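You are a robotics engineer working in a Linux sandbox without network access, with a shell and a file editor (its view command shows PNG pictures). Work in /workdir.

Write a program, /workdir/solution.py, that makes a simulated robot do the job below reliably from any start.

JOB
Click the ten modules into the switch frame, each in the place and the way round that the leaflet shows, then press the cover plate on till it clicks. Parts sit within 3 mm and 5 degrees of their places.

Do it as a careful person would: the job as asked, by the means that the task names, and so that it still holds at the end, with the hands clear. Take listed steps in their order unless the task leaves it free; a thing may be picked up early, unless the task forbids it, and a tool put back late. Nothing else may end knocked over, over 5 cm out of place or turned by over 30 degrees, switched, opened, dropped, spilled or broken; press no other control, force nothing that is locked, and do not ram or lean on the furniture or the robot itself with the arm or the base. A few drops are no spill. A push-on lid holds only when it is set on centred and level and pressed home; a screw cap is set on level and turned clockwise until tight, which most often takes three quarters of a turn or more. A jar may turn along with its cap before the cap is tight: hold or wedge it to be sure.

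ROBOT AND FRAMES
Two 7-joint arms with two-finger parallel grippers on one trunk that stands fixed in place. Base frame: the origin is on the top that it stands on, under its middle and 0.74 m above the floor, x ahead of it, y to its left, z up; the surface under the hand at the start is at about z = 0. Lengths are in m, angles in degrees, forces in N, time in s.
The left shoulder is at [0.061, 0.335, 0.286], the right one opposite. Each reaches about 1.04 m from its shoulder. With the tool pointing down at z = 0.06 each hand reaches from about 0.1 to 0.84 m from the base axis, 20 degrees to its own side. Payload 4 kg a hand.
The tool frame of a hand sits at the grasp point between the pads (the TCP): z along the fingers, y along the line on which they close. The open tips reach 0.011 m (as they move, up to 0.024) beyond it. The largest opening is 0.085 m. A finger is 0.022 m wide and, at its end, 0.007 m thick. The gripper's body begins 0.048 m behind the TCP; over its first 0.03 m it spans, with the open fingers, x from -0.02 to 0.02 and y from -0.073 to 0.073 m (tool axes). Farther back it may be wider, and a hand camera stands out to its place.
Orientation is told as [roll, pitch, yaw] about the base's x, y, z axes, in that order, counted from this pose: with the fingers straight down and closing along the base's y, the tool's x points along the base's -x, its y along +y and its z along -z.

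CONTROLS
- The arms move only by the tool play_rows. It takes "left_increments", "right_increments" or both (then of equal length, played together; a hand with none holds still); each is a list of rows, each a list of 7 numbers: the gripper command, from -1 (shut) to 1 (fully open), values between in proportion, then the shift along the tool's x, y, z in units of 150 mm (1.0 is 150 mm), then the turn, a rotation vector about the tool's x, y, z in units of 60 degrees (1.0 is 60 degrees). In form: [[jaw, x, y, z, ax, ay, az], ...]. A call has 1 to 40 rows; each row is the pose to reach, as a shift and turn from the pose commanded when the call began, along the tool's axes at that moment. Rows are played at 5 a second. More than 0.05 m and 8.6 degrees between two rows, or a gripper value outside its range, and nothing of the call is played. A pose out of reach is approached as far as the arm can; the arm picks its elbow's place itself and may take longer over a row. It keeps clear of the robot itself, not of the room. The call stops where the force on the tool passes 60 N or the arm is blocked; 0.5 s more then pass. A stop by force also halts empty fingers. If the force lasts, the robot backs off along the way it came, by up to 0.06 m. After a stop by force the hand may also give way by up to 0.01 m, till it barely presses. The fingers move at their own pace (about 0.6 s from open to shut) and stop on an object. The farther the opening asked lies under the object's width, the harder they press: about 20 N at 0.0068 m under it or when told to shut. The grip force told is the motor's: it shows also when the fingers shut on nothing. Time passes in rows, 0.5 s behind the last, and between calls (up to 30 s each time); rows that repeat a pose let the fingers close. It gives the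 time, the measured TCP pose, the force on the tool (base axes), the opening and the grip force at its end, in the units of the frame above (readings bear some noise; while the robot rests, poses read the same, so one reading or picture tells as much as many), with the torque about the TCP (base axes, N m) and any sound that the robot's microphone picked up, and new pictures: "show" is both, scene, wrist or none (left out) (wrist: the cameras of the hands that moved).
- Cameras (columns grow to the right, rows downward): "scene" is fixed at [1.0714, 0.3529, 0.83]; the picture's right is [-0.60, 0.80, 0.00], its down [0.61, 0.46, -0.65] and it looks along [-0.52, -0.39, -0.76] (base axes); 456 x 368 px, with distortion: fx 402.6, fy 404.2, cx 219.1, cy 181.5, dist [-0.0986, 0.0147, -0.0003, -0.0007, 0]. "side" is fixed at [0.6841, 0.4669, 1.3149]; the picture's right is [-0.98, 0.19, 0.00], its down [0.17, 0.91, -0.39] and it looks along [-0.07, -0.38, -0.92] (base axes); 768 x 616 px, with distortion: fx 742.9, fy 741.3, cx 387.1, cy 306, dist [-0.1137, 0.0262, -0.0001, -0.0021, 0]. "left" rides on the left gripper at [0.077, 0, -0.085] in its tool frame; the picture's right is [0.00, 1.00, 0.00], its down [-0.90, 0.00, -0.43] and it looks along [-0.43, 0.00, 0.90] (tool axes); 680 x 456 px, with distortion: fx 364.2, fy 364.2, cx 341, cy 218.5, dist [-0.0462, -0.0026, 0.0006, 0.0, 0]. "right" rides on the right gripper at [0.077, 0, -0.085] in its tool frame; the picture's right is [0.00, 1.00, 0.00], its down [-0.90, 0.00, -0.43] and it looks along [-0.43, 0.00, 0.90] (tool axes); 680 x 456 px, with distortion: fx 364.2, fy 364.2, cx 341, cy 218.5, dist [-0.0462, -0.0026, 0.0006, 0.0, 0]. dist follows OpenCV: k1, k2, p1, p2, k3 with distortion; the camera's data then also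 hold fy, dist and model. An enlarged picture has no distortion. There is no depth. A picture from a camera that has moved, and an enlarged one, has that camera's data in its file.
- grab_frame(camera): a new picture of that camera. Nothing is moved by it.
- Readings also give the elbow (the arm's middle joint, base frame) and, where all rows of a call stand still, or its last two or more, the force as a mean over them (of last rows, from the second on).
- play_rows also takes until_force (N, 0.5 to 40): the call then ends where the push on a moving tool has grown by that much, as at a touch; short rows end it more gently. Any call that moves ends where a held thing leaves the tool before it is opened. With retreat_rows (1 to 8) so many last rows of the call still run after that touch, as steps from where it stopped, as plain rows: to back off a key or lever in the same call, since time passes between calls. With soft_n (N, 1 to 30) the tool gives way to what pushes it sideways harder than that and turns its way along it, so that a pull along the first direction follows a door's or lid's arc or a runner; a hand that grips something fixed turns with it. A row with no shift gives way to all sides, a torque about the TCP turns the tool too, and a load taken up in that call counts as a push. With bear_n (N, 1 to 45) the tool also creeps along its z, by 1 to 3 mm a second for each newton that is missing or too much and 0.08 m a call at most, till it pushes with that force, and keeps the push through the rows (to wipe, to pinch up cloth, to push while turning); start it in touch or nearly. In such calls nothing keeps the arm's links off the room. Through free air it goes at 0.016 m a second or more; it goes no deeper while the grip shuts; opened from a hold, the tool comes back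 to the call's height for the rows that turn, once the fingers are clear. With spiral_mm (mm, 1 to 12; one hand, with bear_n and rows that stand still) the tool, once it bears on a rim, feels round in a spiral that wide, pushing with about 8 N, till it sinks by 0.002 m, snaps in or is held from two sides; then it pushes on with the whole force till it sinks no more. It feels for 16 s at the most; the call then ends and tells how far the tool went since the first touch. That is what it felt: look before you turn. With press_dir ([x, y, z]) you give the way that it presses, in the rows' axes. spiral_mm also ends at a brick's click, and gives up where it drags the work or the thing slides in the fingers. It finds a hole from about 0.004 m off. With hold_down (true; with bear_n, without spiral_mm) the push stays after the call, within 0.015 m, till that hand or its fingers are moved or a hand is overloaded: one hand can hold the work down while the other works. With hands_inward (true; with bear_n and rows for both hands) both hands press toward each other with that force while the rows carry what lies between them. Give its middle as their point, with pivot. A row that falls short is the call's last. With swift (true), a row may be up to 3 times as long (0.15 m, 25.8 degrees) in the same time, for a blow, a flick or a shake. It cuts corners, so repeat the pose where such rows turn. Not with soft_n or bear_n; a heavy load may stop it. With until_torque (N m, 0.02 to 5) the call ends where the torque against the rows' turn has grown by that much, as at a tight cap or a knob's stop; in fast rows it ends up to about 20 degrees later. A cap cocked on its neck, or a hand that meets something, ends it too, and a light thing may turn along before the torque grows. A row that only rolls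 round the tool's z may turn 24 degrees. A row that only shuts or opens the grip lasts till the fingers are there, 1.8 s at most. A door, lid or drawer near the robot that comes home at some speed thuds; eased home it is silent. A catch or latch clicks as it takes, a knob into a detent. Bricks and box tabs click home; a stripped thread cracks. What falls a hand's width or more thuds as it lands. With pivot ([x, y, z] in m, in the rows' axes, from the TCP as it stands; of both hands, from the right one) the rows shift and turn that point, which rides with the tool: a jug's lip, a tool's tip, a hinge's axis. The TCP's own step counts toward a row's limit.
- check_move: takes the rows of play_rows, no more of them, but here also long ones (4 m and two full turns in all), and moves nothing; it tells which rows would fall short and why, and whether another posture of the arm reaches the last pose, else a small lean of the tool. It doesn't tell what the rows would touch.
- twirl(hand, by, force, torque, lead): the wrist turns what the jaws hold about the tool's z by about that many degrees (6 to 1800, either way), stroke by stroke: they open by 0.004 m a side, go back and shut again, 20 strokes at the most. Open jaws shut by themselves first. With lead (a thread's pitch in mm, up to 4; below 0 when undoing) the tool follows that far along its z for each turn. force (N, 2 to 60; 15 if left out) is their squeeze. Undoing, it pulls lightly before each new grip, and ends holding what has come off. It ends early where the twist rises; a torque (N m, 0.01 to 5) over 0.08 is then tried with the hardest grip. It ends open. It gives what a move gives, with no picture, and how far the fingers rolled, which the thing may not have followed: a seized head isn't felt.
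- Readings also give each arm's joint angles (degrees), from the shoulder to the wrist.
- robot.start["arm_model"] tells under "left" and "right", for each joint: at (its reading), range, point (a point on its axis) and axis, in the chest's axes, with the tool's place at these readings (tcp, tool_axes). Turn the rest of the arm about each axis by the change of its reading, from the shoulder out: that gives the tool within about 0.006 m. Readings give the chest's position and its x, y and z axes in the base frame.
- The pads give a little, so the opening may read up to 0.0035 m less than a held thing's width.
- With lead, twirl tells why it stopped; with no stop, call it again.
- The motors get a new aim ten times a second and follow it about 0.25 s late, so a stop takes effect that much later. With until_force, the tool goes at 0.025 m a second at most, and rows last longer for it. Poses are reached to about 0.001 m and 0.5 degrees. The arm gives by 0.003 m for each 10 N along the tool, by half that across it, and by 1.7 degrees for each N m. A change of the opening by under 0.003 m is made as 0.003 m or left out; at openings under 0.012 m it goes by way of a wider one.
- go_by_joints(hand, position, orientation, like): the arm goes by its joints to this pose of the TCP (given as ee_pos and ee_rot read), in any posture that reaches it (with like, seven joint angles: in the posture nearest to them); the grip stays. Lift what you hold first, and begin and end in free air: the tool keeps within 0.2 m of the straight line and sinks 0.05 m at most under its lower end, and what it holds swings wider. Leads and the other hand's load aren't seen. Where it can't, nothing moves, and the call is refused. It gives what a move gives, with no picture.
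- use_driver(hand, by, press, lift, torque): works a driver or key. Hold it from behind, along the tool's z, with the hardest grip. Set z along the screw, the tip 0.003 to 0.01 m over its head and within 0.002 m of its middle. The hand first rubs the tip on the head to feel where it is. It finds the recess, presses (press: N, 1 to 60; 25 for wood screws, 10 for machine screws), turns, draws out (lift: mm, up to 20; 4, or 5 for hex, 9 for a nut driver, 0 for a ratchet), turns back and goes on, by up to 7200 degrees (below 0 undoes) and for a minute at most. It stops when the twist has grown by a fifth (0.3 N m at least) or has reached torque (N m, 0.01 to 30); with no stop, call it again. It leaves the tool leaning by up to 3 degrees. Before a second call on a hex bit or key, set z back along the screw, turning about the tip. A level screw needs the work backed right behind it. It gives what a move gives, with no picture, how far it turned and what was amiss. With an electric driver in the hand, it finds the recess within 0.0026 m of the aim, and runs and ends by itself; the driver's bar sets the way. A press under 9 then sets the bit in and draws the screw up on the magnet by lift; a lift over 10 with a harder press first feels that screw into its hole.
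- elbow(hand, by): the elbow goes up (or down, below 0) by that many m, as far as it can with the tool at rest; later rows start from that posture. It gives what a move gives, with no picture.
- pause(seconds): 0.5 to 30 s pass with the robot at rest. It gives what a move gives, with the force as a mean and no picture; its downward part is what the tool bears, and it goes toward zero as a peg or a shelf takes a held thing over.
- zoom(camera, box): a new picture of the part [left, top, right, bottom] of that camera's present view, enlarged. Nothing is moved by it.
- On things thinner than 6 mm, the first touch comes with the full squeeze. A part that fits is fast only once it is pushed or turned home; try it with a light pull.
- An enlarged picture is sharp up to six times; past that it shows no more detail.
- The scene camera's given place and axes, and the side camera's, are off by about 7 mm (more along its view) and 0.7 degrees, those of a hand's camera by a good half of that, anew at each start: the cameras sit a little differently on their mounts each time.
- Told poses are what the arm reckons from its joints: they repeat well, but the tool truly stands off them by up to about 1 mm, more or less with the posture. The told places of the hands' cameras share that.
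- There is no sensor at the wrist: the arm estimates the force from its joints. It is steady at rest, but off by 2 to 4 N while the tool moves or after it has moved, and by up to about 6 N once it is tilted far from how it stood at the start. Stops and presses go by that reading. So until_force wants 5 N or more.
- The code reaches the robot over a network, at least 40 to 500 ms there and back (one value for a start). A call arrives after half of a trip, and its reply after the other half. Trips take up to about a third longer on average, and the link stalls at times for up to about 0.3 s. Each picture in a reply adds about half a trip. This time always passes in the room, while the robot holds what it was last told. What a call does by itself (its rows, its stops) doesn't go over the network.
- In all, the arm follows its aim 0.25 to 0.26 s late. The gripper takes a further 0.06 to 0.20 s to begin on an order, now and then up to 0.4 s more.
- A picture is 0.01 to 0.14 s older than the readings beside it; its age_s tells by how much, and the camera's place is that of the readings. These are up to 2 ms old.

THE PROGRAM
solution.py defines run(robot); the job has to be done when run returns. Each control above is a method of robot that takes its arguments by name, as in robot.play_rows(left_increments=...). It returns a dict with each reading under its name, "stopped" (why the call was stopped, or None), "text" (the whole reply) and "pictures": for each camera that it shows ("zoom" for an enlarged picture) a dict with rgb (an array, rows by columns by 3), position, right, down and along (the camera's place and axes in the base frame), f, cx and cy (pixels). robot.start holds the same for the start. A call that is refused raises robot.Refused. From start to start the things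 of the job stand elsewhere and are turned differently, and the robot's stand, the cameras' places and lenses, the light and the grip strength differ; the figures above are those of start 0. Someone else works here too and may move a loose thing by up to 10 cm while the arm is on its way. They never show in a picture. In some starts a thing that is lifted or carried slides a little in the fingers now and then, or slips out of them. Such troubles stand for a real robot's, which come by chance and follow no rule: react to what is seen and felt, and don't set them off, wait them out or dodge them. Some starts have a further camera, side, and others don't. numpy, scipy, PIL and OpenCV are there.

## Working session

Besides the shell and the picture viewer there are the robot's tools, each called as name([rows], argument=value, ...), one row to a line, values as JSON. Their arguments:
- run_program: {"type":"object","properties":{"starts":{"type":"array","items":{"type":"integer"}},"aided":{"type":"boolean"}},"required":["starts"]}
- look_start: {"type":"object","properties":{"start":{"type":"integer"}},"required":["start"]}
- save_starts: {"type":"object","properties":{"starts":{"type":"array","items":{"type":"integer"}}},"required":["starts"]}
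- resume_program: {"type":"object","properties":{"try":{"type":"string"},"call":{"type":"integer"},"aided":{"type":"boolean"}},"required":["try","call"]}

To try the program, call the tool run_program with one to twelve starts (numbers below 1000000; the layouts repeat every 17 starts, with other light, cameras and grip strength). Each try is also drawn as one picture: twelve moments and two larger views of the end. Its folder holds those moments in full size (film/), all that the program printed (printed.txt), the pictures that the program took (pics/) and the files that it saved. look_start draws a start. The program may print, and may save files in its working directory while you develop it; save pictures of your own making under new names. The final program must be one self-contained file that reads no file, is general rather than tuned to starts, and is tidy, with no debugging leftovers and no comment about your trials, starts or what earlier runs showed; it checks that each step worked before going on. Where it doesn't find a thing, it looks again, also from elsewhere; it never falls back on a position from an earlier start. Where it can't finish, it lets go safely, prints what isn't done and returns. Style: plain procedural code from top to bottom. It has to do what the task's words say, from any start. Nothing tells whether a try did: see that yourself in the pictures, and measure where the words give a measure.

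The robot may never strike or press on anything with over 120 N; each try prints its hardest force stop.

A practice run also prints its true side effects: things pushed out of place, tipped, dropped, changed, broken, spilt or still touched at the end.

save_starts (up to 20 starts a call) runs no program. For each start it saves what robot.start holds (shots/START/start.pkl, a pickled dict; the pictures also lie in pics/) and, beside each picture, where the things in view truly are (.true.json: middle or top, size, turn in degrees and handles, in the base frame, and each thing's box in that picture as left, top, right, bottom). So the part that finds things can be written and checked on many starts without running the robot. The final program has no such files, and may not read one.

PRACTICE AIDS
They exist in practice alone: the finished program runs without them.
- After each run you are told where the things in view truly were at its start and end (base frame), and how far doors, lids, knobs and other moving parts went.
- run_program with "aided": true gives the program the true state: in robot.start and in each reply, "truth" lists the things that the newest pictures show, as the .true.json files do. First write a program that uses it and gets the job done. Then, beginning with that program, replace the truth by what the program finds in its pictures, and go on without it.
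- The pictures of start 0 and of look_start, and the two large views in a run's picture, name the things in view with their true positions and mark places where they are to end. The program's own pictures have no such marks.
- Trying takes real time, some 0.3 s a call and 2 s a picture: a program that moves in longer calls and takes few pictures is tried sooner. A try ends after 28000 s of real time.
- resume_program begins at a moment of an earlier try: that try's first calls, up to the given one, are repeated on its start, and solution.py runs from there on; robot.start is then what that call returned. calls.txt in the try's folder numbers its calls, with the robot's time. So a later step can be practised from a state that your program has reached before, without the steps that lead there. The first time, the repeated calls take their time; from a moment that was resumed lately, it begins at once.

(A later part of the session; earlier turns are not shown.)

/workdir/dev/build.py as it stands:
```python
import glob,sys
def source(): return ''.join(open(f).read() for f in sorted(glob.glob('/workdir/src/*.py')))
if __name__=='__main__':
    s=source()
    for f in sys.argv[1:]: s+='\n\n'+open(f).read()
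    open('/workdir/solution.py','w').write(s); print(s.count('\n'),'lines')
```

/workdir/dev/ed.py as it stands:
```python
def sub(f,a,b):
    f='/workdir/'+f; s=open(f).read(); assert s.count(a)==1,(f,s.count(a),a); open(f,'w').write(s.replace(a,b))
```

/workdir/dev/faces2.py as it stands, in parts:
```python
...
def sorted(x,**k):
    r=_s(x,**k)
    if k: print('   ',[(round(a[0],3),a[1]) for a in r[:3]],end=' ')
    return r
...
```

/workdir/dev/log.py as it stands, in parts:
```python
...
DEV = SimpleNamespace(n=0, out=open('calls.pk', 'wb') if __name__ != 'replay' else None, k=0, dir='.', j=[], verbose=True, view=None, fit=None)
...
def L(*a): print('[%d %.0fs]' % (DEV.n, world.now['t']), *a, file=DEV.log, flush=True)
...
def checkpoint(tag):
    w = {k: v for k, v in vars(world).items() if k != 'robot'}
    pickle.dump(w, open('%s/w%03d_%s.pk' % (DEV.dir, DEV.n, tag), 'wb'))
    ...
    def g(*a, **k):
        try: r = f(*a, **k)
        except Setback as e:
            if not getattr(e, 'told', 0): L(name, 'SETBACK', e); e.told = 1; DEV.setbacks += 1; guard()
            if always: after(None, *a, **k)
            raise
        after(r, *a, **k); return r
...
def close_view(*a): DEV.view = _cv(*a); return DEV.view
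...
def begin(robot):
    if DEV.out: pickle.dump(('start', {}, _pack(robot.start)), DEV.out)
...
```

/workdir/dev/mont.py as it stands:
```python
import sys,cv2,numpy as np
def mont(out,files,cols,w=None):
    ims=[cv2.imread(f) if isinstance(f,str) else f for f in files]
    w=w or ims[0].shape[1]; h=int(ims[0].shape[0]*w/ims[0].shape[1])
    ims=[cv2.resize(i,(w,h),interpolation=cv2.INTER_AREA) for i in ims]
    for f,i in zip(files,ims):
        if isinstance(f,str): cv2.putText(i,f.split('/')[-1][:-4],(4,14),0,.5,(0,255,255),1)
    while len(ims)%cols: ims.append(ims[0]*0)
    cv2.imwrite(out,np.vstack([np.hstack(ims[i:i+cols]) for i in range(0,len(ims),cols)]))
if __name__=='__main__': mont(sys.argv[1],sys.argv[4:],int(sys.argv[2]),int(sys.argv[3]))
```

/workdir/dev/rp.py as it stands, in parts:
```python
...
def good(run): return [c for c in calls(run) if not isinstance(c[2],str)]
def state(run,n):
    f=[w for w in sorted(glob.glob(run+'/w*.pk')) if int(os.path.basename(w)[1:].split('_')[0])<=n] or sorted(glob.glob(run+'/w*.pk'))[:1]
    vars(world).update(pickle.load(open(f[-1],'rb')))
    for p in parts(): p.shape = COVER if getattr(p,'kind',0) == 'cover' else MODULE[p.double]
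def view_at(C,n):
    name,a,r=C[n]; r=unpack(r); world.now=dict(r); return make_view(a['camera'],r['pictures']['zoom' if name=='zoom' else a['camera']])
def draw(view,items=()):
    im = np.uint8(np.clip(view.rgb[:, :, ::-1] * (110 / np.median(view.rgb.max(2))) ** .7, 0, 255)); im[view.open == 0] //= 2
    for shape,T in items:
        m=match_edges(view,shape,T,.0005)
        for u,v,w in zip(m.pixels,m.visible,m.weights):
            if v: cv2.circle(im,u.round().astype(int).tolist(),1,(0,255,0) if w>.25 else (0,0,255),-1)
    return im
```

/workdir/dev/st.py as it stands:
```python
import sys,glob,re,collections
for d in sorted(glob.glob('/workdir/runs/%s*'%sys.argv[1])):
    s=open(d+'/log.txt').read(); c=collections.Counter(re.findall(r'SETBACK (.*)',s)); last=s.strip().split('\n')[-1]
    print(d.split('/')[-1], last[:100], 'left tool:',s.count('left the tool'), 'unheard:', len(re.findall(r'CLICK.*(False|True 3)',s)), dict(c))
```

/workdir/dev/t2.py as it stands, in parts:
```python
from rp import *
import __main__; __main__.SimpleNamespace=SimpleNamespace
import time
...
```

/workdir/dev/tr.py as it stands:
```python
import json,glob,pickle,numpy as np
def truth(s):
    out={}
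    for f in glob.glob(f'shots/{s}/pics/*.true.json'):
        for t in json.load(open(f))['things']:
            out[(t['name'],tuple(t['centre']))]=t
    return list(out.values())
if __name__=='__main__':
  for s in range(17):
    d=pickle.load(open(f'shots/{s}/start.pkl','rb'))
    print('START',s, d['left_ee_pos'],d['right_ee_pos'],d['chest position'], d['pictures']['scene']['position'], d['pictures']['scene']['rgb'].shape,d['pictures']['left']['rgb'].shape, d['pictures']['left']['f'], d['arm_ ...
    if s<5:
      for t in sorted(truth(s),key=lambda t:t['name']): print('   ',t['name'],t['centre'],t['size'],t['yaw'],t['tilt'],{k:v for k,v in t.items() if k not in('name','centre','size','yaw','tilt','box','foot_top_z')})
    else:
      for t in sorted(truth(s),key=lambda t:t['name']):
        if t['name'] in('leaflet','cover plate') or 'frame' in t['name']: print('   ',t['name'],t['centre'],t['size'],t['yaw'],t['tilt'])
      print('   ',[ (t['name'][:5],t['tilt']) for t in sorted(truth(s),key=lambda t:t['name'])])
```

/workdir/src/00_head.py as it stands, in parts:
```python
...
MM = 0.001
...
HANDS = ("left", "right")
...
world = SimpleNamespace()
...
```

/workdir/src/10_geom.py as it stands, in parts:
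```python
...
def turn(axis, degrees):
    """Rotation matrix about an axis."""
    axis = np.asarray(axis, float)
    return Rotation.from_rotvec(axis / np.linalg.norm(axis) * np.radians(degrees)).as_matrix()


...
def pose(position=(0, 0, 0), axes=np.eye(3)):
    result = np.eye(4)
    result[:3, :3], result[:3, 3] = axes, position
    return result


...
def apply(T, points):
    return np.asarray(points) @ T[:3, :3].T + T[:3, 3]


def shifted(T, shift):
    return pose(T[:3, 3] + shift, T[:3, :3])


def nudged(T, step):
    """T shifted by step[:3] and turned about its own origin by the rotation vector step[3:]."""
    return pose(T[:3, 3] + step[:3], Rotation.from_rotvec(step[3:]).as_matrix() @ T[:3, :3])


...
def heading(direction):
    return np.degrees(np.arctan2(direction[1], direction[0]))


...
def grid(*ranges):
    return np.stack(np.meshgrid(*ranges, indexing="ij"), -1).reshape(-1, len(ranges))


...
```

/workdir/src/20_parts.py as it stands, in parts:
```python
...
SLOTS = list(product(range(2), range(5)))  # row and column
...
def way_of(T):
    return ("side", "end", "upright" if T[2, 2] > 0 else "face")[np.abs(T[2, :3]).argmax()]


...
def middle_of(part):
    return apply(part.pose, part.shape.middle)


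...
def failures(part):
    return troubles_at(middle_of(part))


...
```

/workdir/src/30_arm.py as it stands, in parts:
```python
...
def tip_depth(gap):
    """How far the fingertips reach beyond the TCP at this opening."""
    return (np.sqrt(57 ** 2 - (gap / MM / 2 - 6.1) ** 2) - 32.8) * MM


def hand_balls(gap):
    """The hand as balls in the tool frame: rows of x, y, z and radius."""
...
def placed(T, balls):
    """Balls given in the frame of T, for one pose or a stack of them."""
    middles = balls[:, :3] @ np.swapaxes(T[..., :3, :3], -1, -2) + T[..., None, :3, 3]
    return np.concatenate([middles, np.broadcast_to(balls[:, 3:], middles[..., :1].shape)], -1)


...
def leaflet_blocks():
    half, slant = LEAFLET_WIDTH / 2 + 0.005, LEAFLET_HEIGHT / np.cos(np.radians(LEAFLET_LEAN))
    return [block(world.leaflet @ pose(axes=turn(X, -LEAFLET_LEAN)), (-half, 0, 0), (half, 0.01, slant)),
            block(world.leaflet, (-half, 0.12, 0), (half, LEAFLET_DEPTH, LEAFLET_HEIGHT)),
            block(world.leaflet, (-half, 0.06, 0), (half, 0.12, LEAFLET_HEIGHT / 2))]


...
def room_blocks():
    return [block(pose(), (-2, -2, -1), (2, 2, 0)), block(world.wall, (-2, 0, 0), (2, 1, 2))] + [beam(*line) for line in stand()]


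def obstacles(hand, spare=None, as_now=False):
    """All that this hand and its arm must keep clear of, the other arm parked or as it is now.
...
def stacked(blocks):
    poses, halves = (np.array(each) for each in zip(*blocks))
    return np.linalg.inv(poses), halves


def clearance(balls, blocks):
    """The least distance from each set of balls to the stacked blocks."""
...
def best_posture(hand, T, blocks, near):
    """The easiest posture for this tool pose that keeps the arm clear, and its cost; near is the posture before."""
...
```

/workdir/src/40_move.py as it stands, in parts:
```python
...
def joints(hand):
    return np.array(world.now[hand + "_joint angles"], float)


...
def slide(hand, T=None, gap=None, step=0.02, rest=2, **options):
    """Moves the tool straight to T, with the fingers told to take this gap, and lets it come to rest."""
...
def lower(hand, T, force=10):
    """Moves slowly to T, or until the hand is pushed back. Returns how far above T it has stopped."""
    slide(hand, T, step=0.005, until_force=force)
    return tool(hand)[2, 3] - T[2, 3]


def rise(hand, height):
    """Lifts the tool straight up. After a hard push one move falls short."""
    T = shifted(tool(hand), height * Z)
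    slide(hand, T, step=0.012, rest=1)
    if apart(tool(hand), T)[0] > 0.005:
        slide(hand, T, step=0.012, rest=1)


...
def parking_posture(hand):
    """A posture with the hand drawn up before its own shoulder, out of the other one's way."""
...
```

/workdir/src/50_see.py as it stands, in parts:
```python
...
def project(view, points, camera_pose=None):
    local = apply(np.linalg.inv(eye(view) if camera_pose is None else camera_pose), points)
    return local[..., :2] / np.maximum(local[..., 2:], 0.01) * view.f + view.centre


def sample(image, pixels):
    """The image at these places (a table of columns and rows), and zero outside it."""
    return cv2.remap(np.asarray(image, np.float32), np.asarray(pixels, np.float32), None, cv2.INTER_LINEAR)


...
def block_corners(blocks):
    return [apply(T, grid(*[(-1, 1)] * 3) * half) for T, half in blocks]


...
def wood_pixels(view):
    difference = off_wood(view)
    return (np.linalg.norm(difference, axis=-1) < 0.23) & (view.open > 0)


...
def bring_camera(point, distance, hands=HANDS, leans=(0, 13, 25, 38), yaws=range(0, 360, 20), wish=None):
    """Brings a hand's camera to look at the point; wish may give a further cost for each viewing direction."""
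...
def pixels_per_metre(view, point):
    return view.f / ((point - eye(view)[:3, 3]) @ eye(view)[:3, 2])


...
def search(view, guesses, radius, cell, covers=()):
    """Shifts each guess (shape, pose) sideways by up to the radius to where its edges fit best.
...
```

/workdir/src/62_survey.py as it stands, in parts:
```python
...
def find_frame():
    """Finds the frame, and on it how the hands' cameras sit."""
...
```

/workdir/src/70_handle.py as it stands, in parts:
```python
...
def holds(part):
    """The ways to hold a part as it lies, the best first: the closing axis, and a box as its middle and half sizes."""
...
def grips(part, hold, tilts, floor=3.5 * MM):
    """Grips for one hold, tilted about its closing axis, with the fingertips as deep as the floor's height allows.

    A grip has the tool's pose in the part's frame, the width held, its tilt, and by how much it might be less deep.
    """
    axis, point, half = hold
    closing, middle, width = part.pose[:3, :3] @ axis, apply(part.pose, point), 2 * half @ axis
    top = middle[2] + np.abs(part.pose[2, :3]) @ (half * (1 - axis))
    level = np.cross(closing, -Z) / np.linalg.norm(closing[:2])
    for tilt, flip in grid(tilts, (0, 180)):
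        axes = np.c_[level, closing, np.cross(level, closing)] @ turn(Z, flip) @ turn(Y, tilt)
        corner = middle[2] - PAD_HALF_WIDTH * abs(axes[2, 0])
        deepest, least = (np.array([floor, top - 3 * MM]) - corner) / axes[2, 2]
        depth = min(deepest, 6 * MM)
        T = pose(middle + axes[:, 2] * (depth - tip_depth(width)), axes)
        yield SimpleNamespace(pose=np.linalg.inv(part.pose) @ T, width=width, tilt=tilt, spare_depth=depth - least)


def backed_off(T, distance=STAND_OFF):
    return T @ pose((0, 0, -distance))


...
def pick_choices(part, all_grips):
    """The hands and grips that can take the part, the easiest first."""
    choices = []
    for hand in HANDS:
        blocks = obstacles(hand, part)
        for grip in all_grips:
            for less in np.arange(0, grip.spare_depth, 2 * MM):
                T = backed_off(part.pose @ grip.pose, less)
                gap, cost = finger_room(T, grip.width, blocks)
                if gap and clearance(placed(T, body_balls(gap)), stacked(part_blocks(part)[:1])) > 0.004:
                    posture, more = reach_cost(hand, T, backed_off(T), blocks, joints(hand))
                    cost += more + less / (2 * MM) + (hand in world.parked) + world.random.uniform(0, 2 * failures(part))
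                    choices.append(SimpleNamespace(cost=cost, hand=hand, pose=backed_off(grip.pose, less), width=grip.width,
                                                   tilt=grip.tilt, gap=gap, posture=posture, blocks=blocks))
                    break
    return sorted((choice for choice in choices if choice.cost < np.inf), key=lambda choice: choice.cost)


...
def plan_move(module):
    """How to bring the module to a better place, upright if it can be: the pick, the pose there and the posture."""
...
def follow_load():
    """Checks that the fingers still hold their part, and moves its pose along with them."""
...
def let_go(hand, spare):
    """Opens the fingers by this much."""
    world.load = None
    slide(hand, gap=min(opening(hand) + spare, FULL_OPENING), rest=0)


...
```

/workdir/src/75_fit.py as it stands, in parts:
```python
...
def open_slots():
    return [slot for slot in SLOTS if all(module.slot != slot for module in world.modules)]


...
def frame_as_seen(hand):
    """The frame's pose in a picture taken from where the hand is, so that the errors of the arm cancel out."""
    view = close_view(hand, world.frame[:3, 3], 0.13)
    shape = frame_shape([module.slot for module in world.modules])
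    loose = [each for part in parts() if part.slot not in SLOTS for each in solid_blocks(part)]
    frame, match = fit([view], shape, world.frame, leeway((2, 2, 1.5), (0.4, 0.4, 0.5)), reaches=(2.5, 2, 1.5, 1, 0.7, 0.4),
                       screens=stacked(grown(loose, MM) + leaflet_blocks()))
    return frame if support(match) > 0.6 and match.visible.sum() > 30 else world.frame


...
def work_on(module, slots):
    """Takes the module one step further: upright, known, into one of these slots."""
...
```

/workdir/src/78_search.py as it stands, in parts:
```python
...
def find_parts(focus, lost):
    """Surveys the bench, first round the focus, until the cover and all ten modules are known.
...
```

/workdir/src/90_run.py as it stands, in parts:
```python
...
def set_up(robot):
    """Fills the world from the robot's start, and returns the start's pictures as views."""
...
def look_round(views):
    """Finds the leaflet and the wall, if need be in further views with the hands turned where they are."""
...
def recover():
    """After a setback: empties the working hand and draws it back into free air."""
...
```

View /workdir/view/m.jpg

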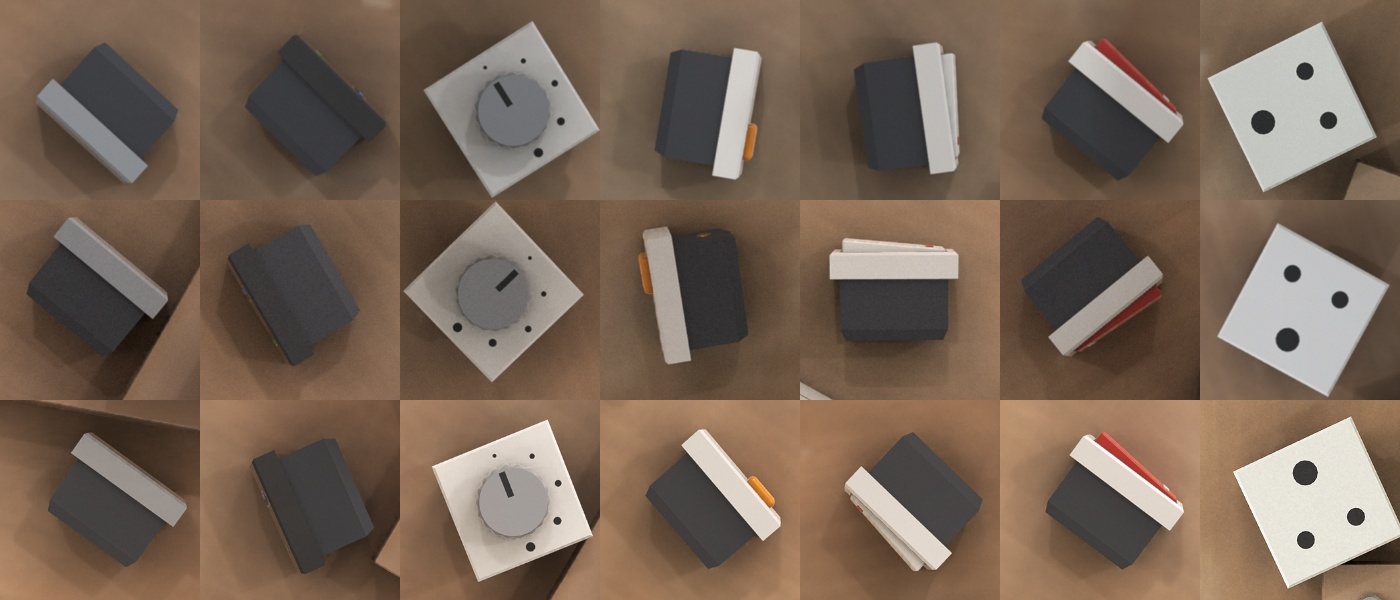

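```bash
cd /workdir && ls view | head -40 | tr '\n' ' '; cat dev/leaf.py | head -20
```

```text
a.png b.png m.jpg sides0.png sides1.png sides2.png from xlib import *
from tr import truth
from mont import mont
ims=[]
for s,c in [(0,'side'),(12,'side'),(50,'right'),(9,'right'),(13,'scene'),(16,'scene')]:
    pic=pickle.load(open(f'shots/{s}/start.pkl','rb'))['pictures'][c]
    t=[t for t in truth(s) if t['name']=='leaflet'][0]; R=rot([0,0,1],t['yaw']); o=np.array(t['centre'])*[1,1,0]
    im=pic['rgb'][:,:,::-1].copy()
    def line(a,b,col):
        uv=project(pic,np.linspace(a,b,30))
        for u in uv: cv2.circle(im,tuple(int(x) for x in u.round()),1,col,-1)
    C=[o+R@p for p in ([-.21,-.0965,0],[.21,-.0965,0],[.21,.035,.265],[-.21,.035,.265])]
    for i in range(4): line(C[i],C[(i+1)%4],(0,0,255))
    for x in(-.21,.21): line(o+R@[x,.0965,0],o+R@[x,.035,.265],(255,0,0))
    if s!=16: line([0,-.45,0],[1.2,-.45,0],(0,255,0))
    for z in (0,.1):
        for a,b in(([.05,.05,z],[.05,-.05,z]),([.05,.05,z],[-.05,.05,z]),([.05,-.05,z],[-.05,-.05,z])): line(a,b,(0,255,255))
    line([0,0,.1],[-.15,0,.9],(255,0,255))
    ims.append(im)
mont('view/a.png',ims,3,620)
```

```bash
cd /workdir && python3 - <<'E'
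import sys; sys.path.insert(0,'dev')
from rp import *
best=[]
for run in ('runs/015_start3','runs/015_start5','runs/015_start7','runs/014_start2'):
    C=good(run); state(run,100)
    Q=apply(world.leaflet@pose(axes=turn(X,-25)),[[-.21,0,.29],[.21,0,.29],[.21,0,0],[-.21,0,0]])
    for n,(name,a,r) in enumerate(C):
        if name=='grab_frame':
            v=view_at(C,n); u=project(v,Q)
            if u.min()>-40 and u[:,0].max()<720 and u[:,1].max()<490: best.append((cv2.contourArea(np.float32(u)),v,u))
best.sort(key=lambda x:-x[0]); print(len(best))
ims=[cv2.warpPerspective(np.uint8(v.rgb[:,:,::-1]),cv2.getPerspectiveTransform(np.float32(u),np.float32([[0,0],[630,0],[630,435],[0,435]])),(630,435),flags=cv2.INTER_CUBIC) for _,v,u in best[:2]]
cv2.imwrite('view/m.jpg',np.hstack(ims))
E
```

```text
0Traceback (most recent call last):
  File "<stdin>", line 13, in <module>
    return _nx.concatenate(arrs, 1, dtype=dtype, casting=casting)
           ~~~~~~~~~~~~~~~^^^^^^^^^^^^^^^^^^^^^^^^^^^^^^^^^^^^^^^
ValueError: need at least one array to concatenate
```

View /workdir/view/m.jpg

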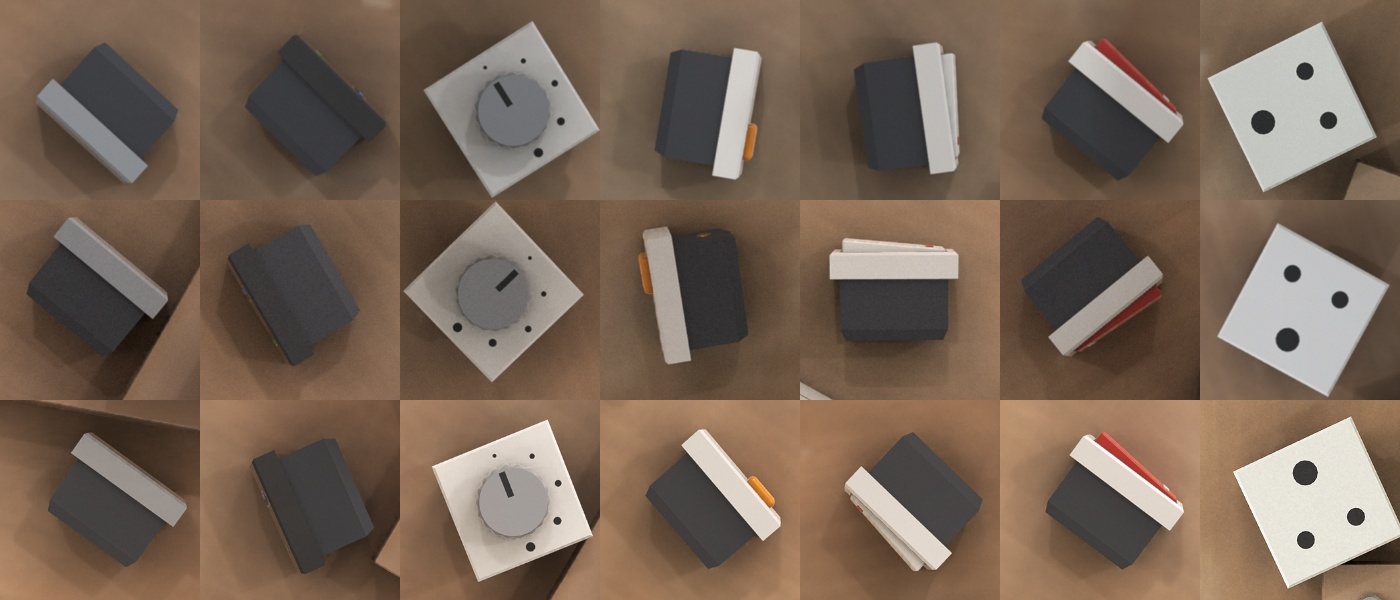

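```bash
cd /workdir && python3 - <<'E'
import sys; sys.path.insert(0,'dev')
from rp import *
best=[]
for run in ('runs/015_start3','runs/015_start5','runs/015_start7','runs/014_start2','runs/015_start6'):
    C=good(run); state(run,100)
    Q=apply(world.leaflet@pose(axes=turn(X,-25)),[[-.21,0,.29],[.21,0,.29],[.21,0,0],[-.21,0,0]])
    G=apply(world.leaflet@pose(axes=turn(X,-25)),grid(np.linspace(-.2,.2,9),[0],np.linspace(0,.29,9)))
    for n,(name,a,r) in enumerate(C):
        if name=='grab_frame':
            v=view_at(C,n); u=project(v,Q); s=sample(v.open,[project(v,G)]).mean()
            best.append((s,v,u))
best.sort(key=lambda x:-x[0]); print(len(best),[b[0] for b in best[:4]])
ims=[cv2.warpPerspective(np.uint8(v.rgb[:,:,::-1]),cv2.getPerspectiveTransform(np.float32(u),np.float32([[0,0],[630,0],[630,435],[0,435]])),(630,435),flags=cv2.INTER_CUBIC) for _,v,u in best[:2]]
cv2.imwrite('view/m.jpg',np.hstack(ims))
E
```

```text
116 [0.72183645, 0.6979167, 0.55901575, 0.54320985]
```

View /workdir/view/m.jpg

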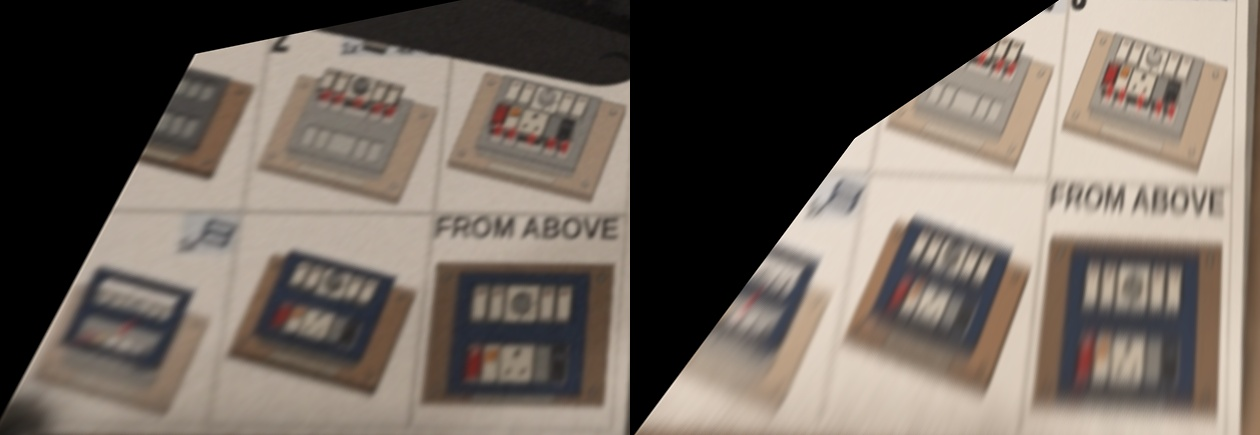

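```bash
cd /workdir && cat dev/ed.py; python3 - <<'E'
import sys; sys.path.insert(0,'dev')
from ed import sub
sub('src/70_handle.py','''    A grip has the tool's pose in the part's frame, the width held, its tilt, and by how much it might be less deep.
    """
    axis, point, half = hold
    closing, middle, width = part.pose[:3, :3] @ axis, apply(part.pose, point), 2 * half @ axis
    top = middle[2] + np.abs(part.pose[2, :3]) @ (half * (1 - axis))
    level = np.cross(closing, -Z) / np.linalg.norm(closing[:2])
''','''    A grip has the tool's pose in the part's frame, the width held, its tilt, and the distances by which it may stop short.
    """
    axis, point, half = hold
    closing, middle, width = part.pose[:3, :3] @ axis, apply(part.pose, point), 2 * half @ axis
    level = np.cross(closing, -Z) / np.linalg.norm(closing[:2])
    pad = grid(np.arange(-10.5, 11), [0], np.arange(-24.5, 0)) * MM + tip_depth(width) * Z  # a point for each square mm
''')
sub('src/70_handle.py','''        deepest, least = (np.array([floor, top - 3 * MM]) - corner) / axes[2, 2]
        depth = min(deepest, 6 * MM)
        T = pose(middle + axes[:, 2] * (depth - tip_depth(width)), axes)
        yield SimpleNamespace(pose=np.linalg.inv(part.pose) @ T, width=width, tilt=tilt, spare_depth=depth - least)
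''','''        depth = min((floor - corner) / axes[2, 2], 6 * MM)
        T = np.linalg.inv(part.pose) @ pose(middle + axes[:, 2] * (depth - tip_depth(width)), axes)
        shortfalls = [less for less in np.arange(0, 0.02, 2 * MM)
                      if np.all(np.abs(apply(backed_off(T, less), pad) - point) < half, 1).sum() > (80 if less else 40)]
        yield SimpleNamespace(pose=T, width=width, tilt=tilt, shortfalls=shortfalls)
''')
sub('src/70_handle.py','for less in np.arange(0, grip.spare_depth, 2 * MM):','for less in grip.shortfalls:')
E
cat > /tmp/t.py <<'E'
import sys,time; sys.path.insert(0,'dev')
from rp import *
for run,n in (('runs/015_start5',430),('runs/015_start5',661),('runs/015_start7',580)):
  state(run,n)
  for m in world.modules:
    if m.slot is None and m.way!='upright':
        t=time.time()
        try: p,T,q=plan_move(m); r=(p.hand,p.tilt,round(p.width*1e3),round(p.gap*1e3),round((m.pose@p.pose)[2,3]*1e3),way_of(T),T[:2,3])
        except Setback as e: r=str(e)
        print(run[-6:],n,m.way,middle_of(m).round(3),round(heading(m.pose[:,1])),r,'%.1fs'%(time.time()-t))
  print([(T[:2,3].round(3),h[:2].round(3)) for T,h in world.clutter])
E
python3 /tmp/t.py
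```

```text
def sub(f,a,b):
    f='/workdir/'+f; s=open(f).read(); assert s.count(a)==1,(f,s.count(a),a); open(f,'w').write(s.replace(a,b))
start5 430 side [ 0.224 -0.205  0.01 ] -120 ('right', 30, 45, 60, 28, 'upright', array([0.304, 0.112])) 1.1s
start5 430 side [ 0.31 -0.24  0.01] 68 ('left', -40, 45, 60, 27, 'upright', array([0.54 , 0.188])) 4.0s
start5 430 side [0.472 0.009 0.01 ] -10 ('right', 0, 33, 48, 28, 'side', array([ 0.42776972, -0.01345755])) 6.2s
start5 430 face [ 0.79  -0.236  0.016] -177 no hand can move the module 1.9s
[(array([ 0.071, -0.134]), array([0.037, 0.047])), (array([0.724, 0.352]), array([0.024, 0.02 ]))]
start5 661 face [ 0.79  -0.236  0.016] -177 no hand can move the module 2.1s
start5 661 side [ 0.453 -0.051  0.01 ] 52 ('left', 10, 33, 48, 28, 'side', array([0.36423028, 0.02254245])) 6.2s
start5 661 side [0.472 0.011 0.011] -7 ('left', -10, 33, 48, 28, 'side', array([0.38023028, 0.01854245])) 7.1s
[(array([ 0.158, -0.378]), array([0.034, 0.034])), (array([ 0.3  , -0.412]), array([0.016, 0.016])), (array([ 0.072, -0.209]), array([0.05 , 0.039])), (array([0.155, 0.284]), array([0.034, 0.05 ])), (array([0.646, 0.352]), array([0.026, 0.024]))]
start7 580 side [ 0.386 -0.105  0.01 ] -7 ('left', -40, 45, 60, 27, 'upright', array([0.444, 0.184])) 3.8s
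start7 580 side [ 0.459 -0.15   0.01 ] -19 ('left', -30, 45, 60, 28, 'upright', array([0.444, 0.184])) 2.2s
start7 580 side [ 0.47  -0.056  0.01 ] 144 ('right', -30, 45, 60, 28, 'upright', array([ 0.54, -0.18])) 1.6s
start7 580 side [0.354 0.1   0.01 ] -90 ('left', -30, 45, 60, 28, 'upright', array([0.488, 0.196])) 2.5s
start7 580 side [0.776 0.    0.01 ] 79 ('left', 30, 45, 60, 28, 'upright', array([0.444, 0.184])) 1.3s
[(array([ 0.16 , -0.372]), array([0.028, 0.036])), (array([ 0.311, -0.224]), array([0.061, 0.045])), (array([0.546, 0.387]), array([0.019, 0.098])), (array([ 0.152, -0.064]), array([0.046, 0.059])), (array([0.452, 0.388]), array([0.016, 0.028])), (array([0.31, 0.08]), array([0.036, 0.042])), (array([0.71 , 0.378]), array([0.014, 0.075])), (array([0.804, 0.376]), array([0.008, 0.02 ]))]
```

```bash
cd /workdir && cat > /tmp/t.py <<'E'
import sys,time; sys.path.insert(0,'dev')
from rp import *
state('runs/015_start5',430)
m=[m for m in world.modules if m.way=='face'][0]
print(m.pose.round(3), m.double, world.leaflet[:3,3], heading(world.leaflet[:,0]))
for h in holds(m):
    G=list(grips(m,h,range(-50,51,10))); P=pick_choices(m,G)
    print(h[0],h[1],[len(g.shortfalls) for g in G[::2]],[(p.hand,p.tilt,round(p.cost)) for p in P][:5])
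    T=m.pose@G[10].pose; print('  ',[round(clearance(placed(T,hand_balls(G[10].width+.005)),stacked([b]))*1e3,1) for b in leaflet_blocks()+room_blocks()[:2]])
run='runs/015_start7'; C=good(run); state(run,580); ims=[]
for n in (565,578):
    assert C[n][0]=='grab_frame'; v=view_at(C,n); im=draw(v)
    im[(~wood_pixels(v))&(v.open>0)&(np.indices(v.open.shape).sum(0)%4==0)]=(0,0,255)
    for c in block_corners(world.clutter): cv2.polylines(im,[cv2.convexHull(project(v,c).round().astype(np.int32))],True,(0,255,255))
    ims.append(im)
cv2.imwrite('view/m.jpg',np.hstack(ims))
E
python3 /tmp/t.py
```

```text
[[ 0.046 -0.999 -0.     0.79 ]
 [-0.999 -0.046  0.001 -0.236]
 [-0.001  0.    -1.     0.031]
 [ 0.     0.     0.     1.   ]] False [ 0.5920898  -0.25199894  0.        ] -179.57295779513083
[0. 1. 0.] [0.    0.    0.011] [6, 6, 6, 7, 7, 7, 7, 7, 6, 6, 6] []
   [-24.7, 30.9, -17.7, 14.7, 124.4]
[1. 0. 0.] [0.    0.    0.011] [10, 9, 8, 8, 7, 7, 7, 8, 8, 9, 10] []
   [-6.0, 62.5, 2.5, 14.3, 156.0]
[0. 1. 0.] [-0.007  0.     0.011] [1, 1, 1, 1, 1, 1, 1, 1, 1, 1, 1] []
   [-18.3, 37.9, -17.6, 14.7, 131.4]
[0. 1. 0.] [0.007 0.    0.011] [1, 1, 1, 1, 1, 1, 1, 1, 1, 1, 1] []
   [-25.0, 23.9, -17.7, 14.7, 117.4]
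[1. 0. 0.] [ 0.    -0.014  0.011] [4, 5, 5, 5, 5, 5, 5, 5, 5, 5, 4] []
   [-5.5, 63.0, 3.0, 14.3, 156.6]
[1. 0. 0.] [0.    0.014 0.011] [4, 5, 5, 5, 5, 5, 5, 5, 5, 5, 4] []
   [-6.5, 61.9, 1.9, 14.3, 155.3]
```

View /workdir/view/m.jpg

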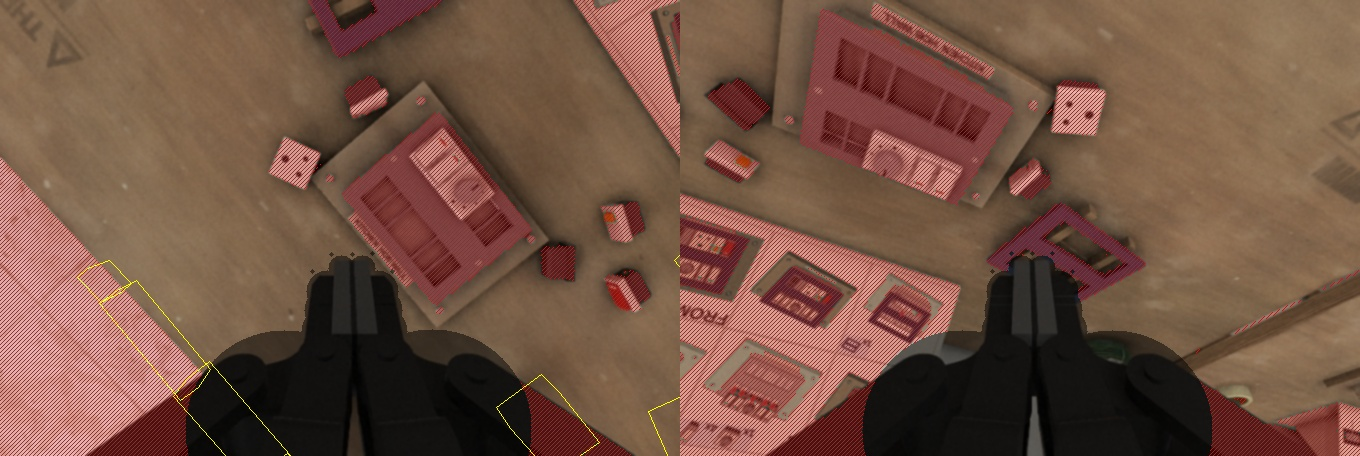

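```bash
cd /workdir && cat > dev/collect.py <<'E'
# data collection (aided): drops modules on the frame, board and cover and looks at each from several sides
class Dropped(Setback): pass
_carry = carry
def name_of(m): return min((t for t in world.now['truth'] if 'centre' in t), key=lambda t: np.linalg.norm(middle_of(m) - t['centre']))['name']
def carry(target, posture):
    rs = DEV.rs; ld = world.load; to_slot = target[2, 3] > .02; m = ld.part
    if not DEV.drop or (not to_slot and rs.random() < .75): return _carry(target, posture)
    for k in range(40):
        u = rs.random(); h = rs.uniform(0, .012); sd = (6, 6, 10 + 3 * k)
        if u < .25 and to_slot: xy = target[:2, 3] + rs.normal(0, .0015, 2); h = rs.uniform(-.004, .01); sd = (3, 3, 3)
        elif u < .5 and to_slot: xy = target[:2, 3] + rs.normal(0, .006, 2)
        elif u < .78: xy = apply(world.frame, np.append(rs.uniform(-1, 1, 2) * [.07, .055], 0))[:2]
        elif u < .9: xy = apply(world.frame, np.append(rs.choice([-1, 1]) * .105, [rs.uniform(-.07, .07), 0]))[:2]; h -= .03
        else: xy = apply(world.cover.pose, np.append(rs.uniform(-1, 1, 2) * [.07, .06], 0))[:2]; h -= .02
        if any(np.linalg.norm(middle_of(g)[:2] - xy) < .055 for g in DEV.gone): continue
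        t = nudged(pose((*xy, target[2, 3] * (not to_slot) + .0684 + h), target[:3, :3]), np.r_[0, 0, 0, np.radians(rs.normal(0, sd))])
        T = shifted(t, .04 * Z) @ np.linalg.inv(ld.held); q, c = best_posture(ld.hand, T, obstacles(ld.hand, m), joints(ld.hand))
        if c == np.inf: continue
        _carry(shifted(t, -.02 * Z), q); lower(ld.hand, shifted(t, -.012 * Z) @ np.linalg.inv(ld.held), force=6); follow_load()
        before = middle_of(m); let_go(ld.hand, .012); rise(ld.hand, .08); slide(ld.hand, gap=0)
        world.modules = [o for o in world.modules if o is not m]
        close_view(bring_camera(before, .4), before, .2)
        new = [t for t in world.now['truth'] if any(w in t['name'] for w in ('switch', 'module', 'regul')) and 'frame' not in t['name'] and all(np.linalg.norm(middle_of(o) - t['centre']) > .012 for o in world.modules + DEV.gone)]
        if new:
            t = min(new, key=lambda t: np.linalg.norm(before - t['centre'])); p = np.array(t['centre']); m.pose = pose(p - [0, 0, .015]); n0 = DEV.n; checkpoint('case')
            world.modules.append(m); m.slot = 'gone'
            if p[2] > .015 and np.linalg.norm(p - before) < .12:
                yaw = rs.uniform(0, 360)
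                for dist, leans, dy in ((.38, (0, 13), 0), (.26, (25,), 0), (.26, (25,), 120), (.26, (25,), 240)):
                    try:
                        aim = p + np.append(rs.uniform(-.02, .02, 2), 0) * (dist > .3)
                        close_view(bring_camera(aim, dist, leans=leans, yaws=yaw + dy + np.arange(-45, 46, 15)), aim, .075)
                    except Setback: pass
                L('CASE', n0, DEV.n, t)
            DEV.gone.append(m)
        raise Dropped('dropped')
    return _carry(target, posture)
def run(robot):
    begin(robot); DEV.gone = []; DEV.limit = 3300
    try:
        look_round(set_up(robot)); world.parking = {hand: parking_posture(hand) for hand in HANDS}; find_frame(); find_parts(world.frame[:3, 3], lost=False)
        DEV.rs = np.random.default_rng(int(world.frame[0, 3] * 1e7) % 100000); k = DEV.rs.integers(1, 5)
        for _ in range(30):
            left = [m for m in world.modules if m.slot is None and failures(m) < 2]
            if not left: break
            m = min(left, key=lambda m: name_of(m) not in ('light switch', 'fan regulator'))
            DEV.drop = sum(o.slot in SLOTS for o in world.modules) >= k
            try: p = middle_of(m); work_on(m, open_slots())
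            except Dropped: pass
            except Setback: world.troubles.append(p); recover()
    except Exception as e: L('CRASH', traceback.format_exc()); print('CRASH', repr(e)[:100])
    L('END')
E
sed -i 's/    shape = frame_shape(\[module.slot for module in world.modules\])/    shape = frame_shape([module.slot for module in world.modules])/' src/75_fit.py; python3 dev/build.py dev/log.py dev/collect.py
```

```text
2099 lines
```

run_program(starts=[4,8,9,10,16], aided=true)

```text
start 4: the program ran to its end; ended at 1111 s after 471 calls; force stops 0; side effects: none; picture: runs/016_start4/film.png
truly, at the start (base frame, m): light switch middle [0.779, -0.132, 0.011], turned 28.0 degrees; light switch middle [0.4, -0.333, 0.011], turned 44.0 degrees; fan regulator middle [0.188, -0.092, 0.022], turned 127.0 degrees; light switch middle [0.219, 0.003, 0.011], turned -88.0 degrees; light switch middle [0.429, -0.072, 0.011], turned 72.0 degrees; power switch middle [0.285, 0.082, 0.011], turned 5.0 degrees; indicator module middle [0.34, -0.14, 0.011], turned -48.0 degrees; socket module middle [0.758, 0.196, 0.016], turned 132.0 degrees; blank module middle [0.503, -0.183, 0.01], turned 15.0 degrees; charger module middle [0.455, 0.155, 0.01], turned 19.0 degrees; cover plate middle [0.93, 0.014, 0.022], turned 173.0 degrees; leaflet middle [0.659, -0.346, 0.133], turned -180.0 degrees; insulating tape roll middle [0.16, -0.378, 0.009], turned -180.0 degrees
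truly, at the end (base frame, m): light switch middle [0.587, -0.014, 0.045], turned -180.0 degrees; light switch middle [0.564, -0.014, 0.045], turned 180.0 degrees; fan regulator middle [0.62, -0.013, 0.049], turned 180.0 degrees; light switch middle [0.677, -0.014, 0.045], turned -180.0 degrees; light switch middle [0.654, -0.014, 0.045], turned -179.0 degrees; power switch middle [0.679, 0.051, 0.066], turned -180.0 degrees; indicator module middle [0.617, 0.06, 0.043], turned -175.0 degrees; socket module middle [0.628, -0.014, 0.086], turned -160.0 degrees; blank module middle [0.514, -0.039, 0.034], turned 150.0 degrees; charger module middle [0.794, -0.19, 0.01], turned -131.0 degrees; cover plate middle [0.93, 0.014, 0.022], turned 173.0 degrees; leaflet middle [0.659, -0.346, 0.133], turned -180.0 degrees; batten rest middle [0.93, 0.014, 0.009], turned 170.0 degrees

start 8: the program ran to its end; ended at 1031 s after 481 calls; force stops 0; side effects: none; picture: runs/016_start8/film.png
truly, at the start (base frame, m): light switch middle [0.447, 0.227, 0.011], turned 90.0 degrees; light switch middle [0.245, -0.078, 0.011], turned 159.0 degrees; fan regulator middle [0.455, -0.02, 0.022], turned -98.0 degrees; light switch middle [0.579, -0.086, 0.011], turned -88.0 degrees; light switch middle [0.686, -0.119, 0.011], turned 179.0 degrees; power switch middle [0.34, -0.121, 0.011], turned -55.0 degrees; indicator module middle [0.497, -0.135, 0.011], turned -162.0 degrees; socket module middle [0.816, 0.059, 0.016], turned 124.0 degrees; blank module middle [0.588, -0.19, 0.01], turned 51.0 degrees; charger module middle [0.289, 0.075, 0.01], turned 81.0 degrees; cover plate middle [0.919, -0.118, 0.022], turned 149.0 degrees; leaflet middle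 [0.616, -0.347, 0.133], turned -179.0 degrees; insulating tape roll middle [0.16, -0.378, 0.009], turned -180.0 degrees
truly, at the end (base frame, m): light switch middle [0.677, -0.014, 0.045], turned -180.0 degrees; light switch middle [0.649, -0.012, 0.066], turned -180.0 degrees; fan regulator middle [0.62, -0.014, 0.049], turned -180.0 degrees; light switch middle [0.543, 0.035, 0.059], turned -150.0 degrees; light switch middle [0.646, 0.048, 0.059], turned -145.0 degrees; power switch middle [0.586, 0.007, 0.072], turned -123.0 degrees; indicator module middle [0.571, 0.073, 0.058], turned -15.0 degrees; socket module middle [0.816, 0.059, 0.016], turned 124.0 degrees; blank module middle [0.192, 0.049, 0.016], turned -179.0 degrees; charger module middle [0.518, -0.041, 0.028], turned -155.0 degrees; cover plate middle [0.919, -0.118, 0.022], turned 149.0 degrees; insulating tape roll middle [0.16, -0.378, 0.009], turned -180.0 degrees

start 9: the program ran to its end; ended at 879 s after 397 calls; force stops 0; side effects: none; picture: runs/016_start9/film.png
truly, at the start (base frame, m): light switch middle [0.664, -0.121, 0.011], turned -173.0 degrees; light switch middle [0.151, -0.068, 0.011], turned 130.0 degrees; fan regulator middle [0.405, 0.127, 0.022], turned -171.0 degrees; light switch middle [0.516, -0.193, 0.011], turned -135.0 degrees; light switch middle [0.426, -0.04, 0.011], turned -143.0 degrees; power switch middle [0.396, 0.032, 0.011], turned -75.0 degrees; indicator module middle [0.537, -0.117, 0.011], turned 22.0 degrees; socket module middle [0.795, 0.121, 0.016], turned 76.0 degrees; blank module middle [0.296, -0.23, 0.01], turned 31.0 degrees; charger module middle [0.291, -0.088, 0.01], turned -85.0 degrees;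 cover plate middle [0.824, -0.069, 0.022], turned -178.0 degrees; leaflet middle [0.627, -0.342, 0.133], turned -179.0 degrees; insulating tape roll middle [0.16, -0.378, 0.009], turned -180.0 degrees
truly, at the end (base frame, m): light switch middle [0.594, 0.045, 0.059], turned -118.0 degrees; light switch middle [0.51, 0.055, 0.036], turned -86.0 degrees; fan regulator middle [0.62, -0.014, 0.049], turned 180.0 degrees; light switch middle [0.608, 0.177, 0.011], turned -70.0 degrees; light switch middle [0.689, -0.009, 0.066], turned -178.0 degrees; power switch middle [0.69, 0.053, 0.059], turned 136.0 degrees; indicator module middle [0.808, -0.105, 0.019], turned 166.0 degrees; socket module middle [0.604, -0.158, 0.016], turned 21.0 degrees; blank module middle [0.651, -0.022, 0.064], turned 5.0 degrees; charger module middle [0.513, -0.036, 0.028], turned 173.0 degrees; cover plate middle [0.824, -0.069, 0.022], turned -178.0 degrees; batten rest middle [0.824, -0.069, 0.009], turned 179.0 degrees; leaflet middle [0.627, -0.342, 0.133], turned -179.0 degrees; insulating tape roll middle [0.16, -0.378, 0.009], turned -180.0 degrees

start 10: the program ran to its end; ended at 693 s after 352 calls; force stops 0; side effects: none; picture: runs/016_start10/film.png
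truly, at the start (base frame, m): light switch middle [0.342, -0.199, 0.011], turned 107.0 degrees; light switch middle [0.187, -0.136, 0.011], turned -157.0 degrees; fan regulator middle [0.308, 0.023, 0.022], turned 113.0 degrees; light switch middle [0.15, 0.003, 0.011], turned -125.0 degrees; light switch middle [0.472, -0.088, 0.011], turned -59.0 degrees; power switch middle [0.33, -0.079, 0.011], turned 94.0 degrees; indicator module middle [0.407, 0.015, 0.011], turned 138.0 degrees; socket module middle [0.581, -0.136, 0.016], turned -134.0 degrees; blank module middle [0.452, -0.176, 0.01], turned 19.0 degrees; charger module middle [0.274, -0.167, 0.01], turned -75.0 degrees; cover plate middle [0.876, -0.05, 0.022], turned -153.0 degrees; leaflet middle [0.62, -0.346, 0.133], turned -180.0 degrees
truly, at the end (base frame, m): light switch middle [0.676, -0.014, 0.045], turned -180.0 degrees; light switch middle [0.345, 0.144, 0.011], turned -28.0 degrees; fan regulator middle [0.62, -0.014, 0.049], turned -180.0 degrees; light switch middle [0.654, -0.014, 0.045], turned 180.0 degrees; light switch middle [0.516, -0.137, 0.011], turned -60.0 degrees; power switch middle [0.676, 0.058, 0.045], turned -179.0 degrees; indicator module middle [0.654, 0.058, 0.044], turned -180.0 degrees; socket module middle [0.581, -0.013, 0.069], turned 179.0 degrees; blank module middle [0.575, 0.058, 0.058], turned 42.0 degrees; charger module middle [0.802, 0.029, 0.018], turned -106.0 degrees; cover plate middle [0.876, -0.05, 0.022], turned -153.0 degrees; batten rest middle [0.876, -0.05, 0.009], turned -156.0 degrees; leaflet middle [0.62, -0.346, 0.133], turned -180.0 degrees

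start 16: the program ran to its end; ended at 994 s after 418 calls; force stops 0; side effects: none; picture: runs/016_start16/film.png
truly, at the start (base frame, m): light switch middle [0.332, 0.073, 0.011], turned -31.0 degrees; light switch middle [0.125, 0.116, 0.011], turned 18.0 degrees; fan regulator middle [0.07, -0.097, 0.022], turned 145.0 degrees; light switch middle [0.504, 0.139, 0.011], turned 136.0 degrees; light switch middle [0.162, 0.01, 0.011], turned 88.0 degrees; power switch middle [0.396, 0.103, 0.011], turned -167.0 degrees; indicator module middle [0.379, -0.013, 0.011], turned 58.0 degrees; socket module middle [0.562, 0.2, 0.016], turned -169.0 degrees; blank module middle [0.405, -0.201, 0.01], turned -50.0 degrees; charger module middle [0.209, 0.136, 0.01], turned 139.0 degrees; cover plate middle [0.547, 0.419, 0.022], turned -150.0 degrees; batten rest middle [0.547, 0.419, 0.009], turned -153.0 degrees; leaflet middle [0.613, -0.019, 0.133], turned -135.0 degrees; insulating tape roll middle [0.31, -0.366, 0.009], turned -135.0 degrees
truly, at the end (base frame, m): light switch middle [0.4, 0.242, 0.056], turned -135.0 degrees; light switch middle [0.417, 0.256, 0.045], turned -136.0 degrees; fan regulator middle [0.342, 0.29, 0.07], turned -110.0 degrees; light switch middle [0.278, 0.218, 0.059], turned -88.0 degrees; light switch middle [0.317, 0.205, 0.059], turned 173.0 degrees; power switch middle [0.467, 0.109, 0.011], turned 166.0 degrees; indicator module middle [0.203, 0.129, 0.011], turned 103.0 degrees; socket module middle [0.418, 0.328, 0.034], turned -129.0 degrees; blank module middle [0.254, 0.052, 0.01], turned 139.0 degrees; charger module middle [0.572, 0.385, 0.023], turned -71.0 degrees; cover plate middle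 [0.548, 0.419, 0.022], turned -150.0 degrees; leaflet middle [0.614, -0.018, 0.133], turned -135.0 degrees
```

```bash
cd /workdir && cat > dev/cases.py <<'E'
import re,ast
from rp import *
def load_cases(pattern='runs/016*'):
    out=[]
    for run in sorted(glob.glob(pattern)):
        C=None
        for l in open(run+'/log.txt'):
            m=re.search(r'CASE (\d+) (\d+) (.*)',l)
            if m:
                C=C or good(run); a,b=int(m[1]),int(m[2]); t=ast.literal_eval(m[3])
                out.append(dict(run=run,n=a,truth=t,C={n:C[n] for n in range(a,b+1) if C[n][0]=='zoom'}))
    return out
if __name__=='__main__':
    K=load_cases(); pickle.dump(K,open('/tmp/cases.pk','wb')); ims=[]
    for i,k in enumerate(K):
        state(k['run'],k['n']); ns=sorted(k['C']); v=view_at(k['C'],ns[min(2,len(ns)-1)]); u=project(v,np.array(k['truth']['centre'])); h=int(.05*pixels_per_metre(v,np.array(k['truth']['centre'])))
        im=cv2.resize(cv2.getRectSubPix(draw(v),(2*h,2*h),tuple(map(float,u))),(190,190)); cv2.putText(im,'%d %s %d'%(i,k['truth']['name'][:7],k['truth']['tilt']),(2,14),0,.5,(0,255,255),1); ims.append(im)
    ims+=[ims[0]*0]*(-len(ims)%8); cv2.imwrite('view/m.jpg',np.vstack([np.hstack(ims[i:i+8]) for i in range(0,len(ims),8)])); print(len(K),[len(k['C']) for k in K])
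E
python3 dev/cases.py; python3 dev/st.py 016 | cut -c1-330
```

```text
27 [4, 5, 5, 5, 5, 5, 5, 5, 5, 5, 3, 5, 5, 5, 5, 5, 5, 5, 5, 5, 3, 5, 5, 4, 2, 5, 5]
016_start10 [346 692s] END left tool: 0 unheard: 0 {'a part is not where it was': 2, 'the arm found no way': 1}
016_start16 [418 993s] END left tool: 1 unheard: 0 {}
016_start4 [471 1110s] END left tool: 0 unheard: 0 {}
016_start8 [481 1031s] END left tool: 0 unheard: 0 {}
016_start9 [397 879s] END left tool: 0 unheard: 0 {}
```

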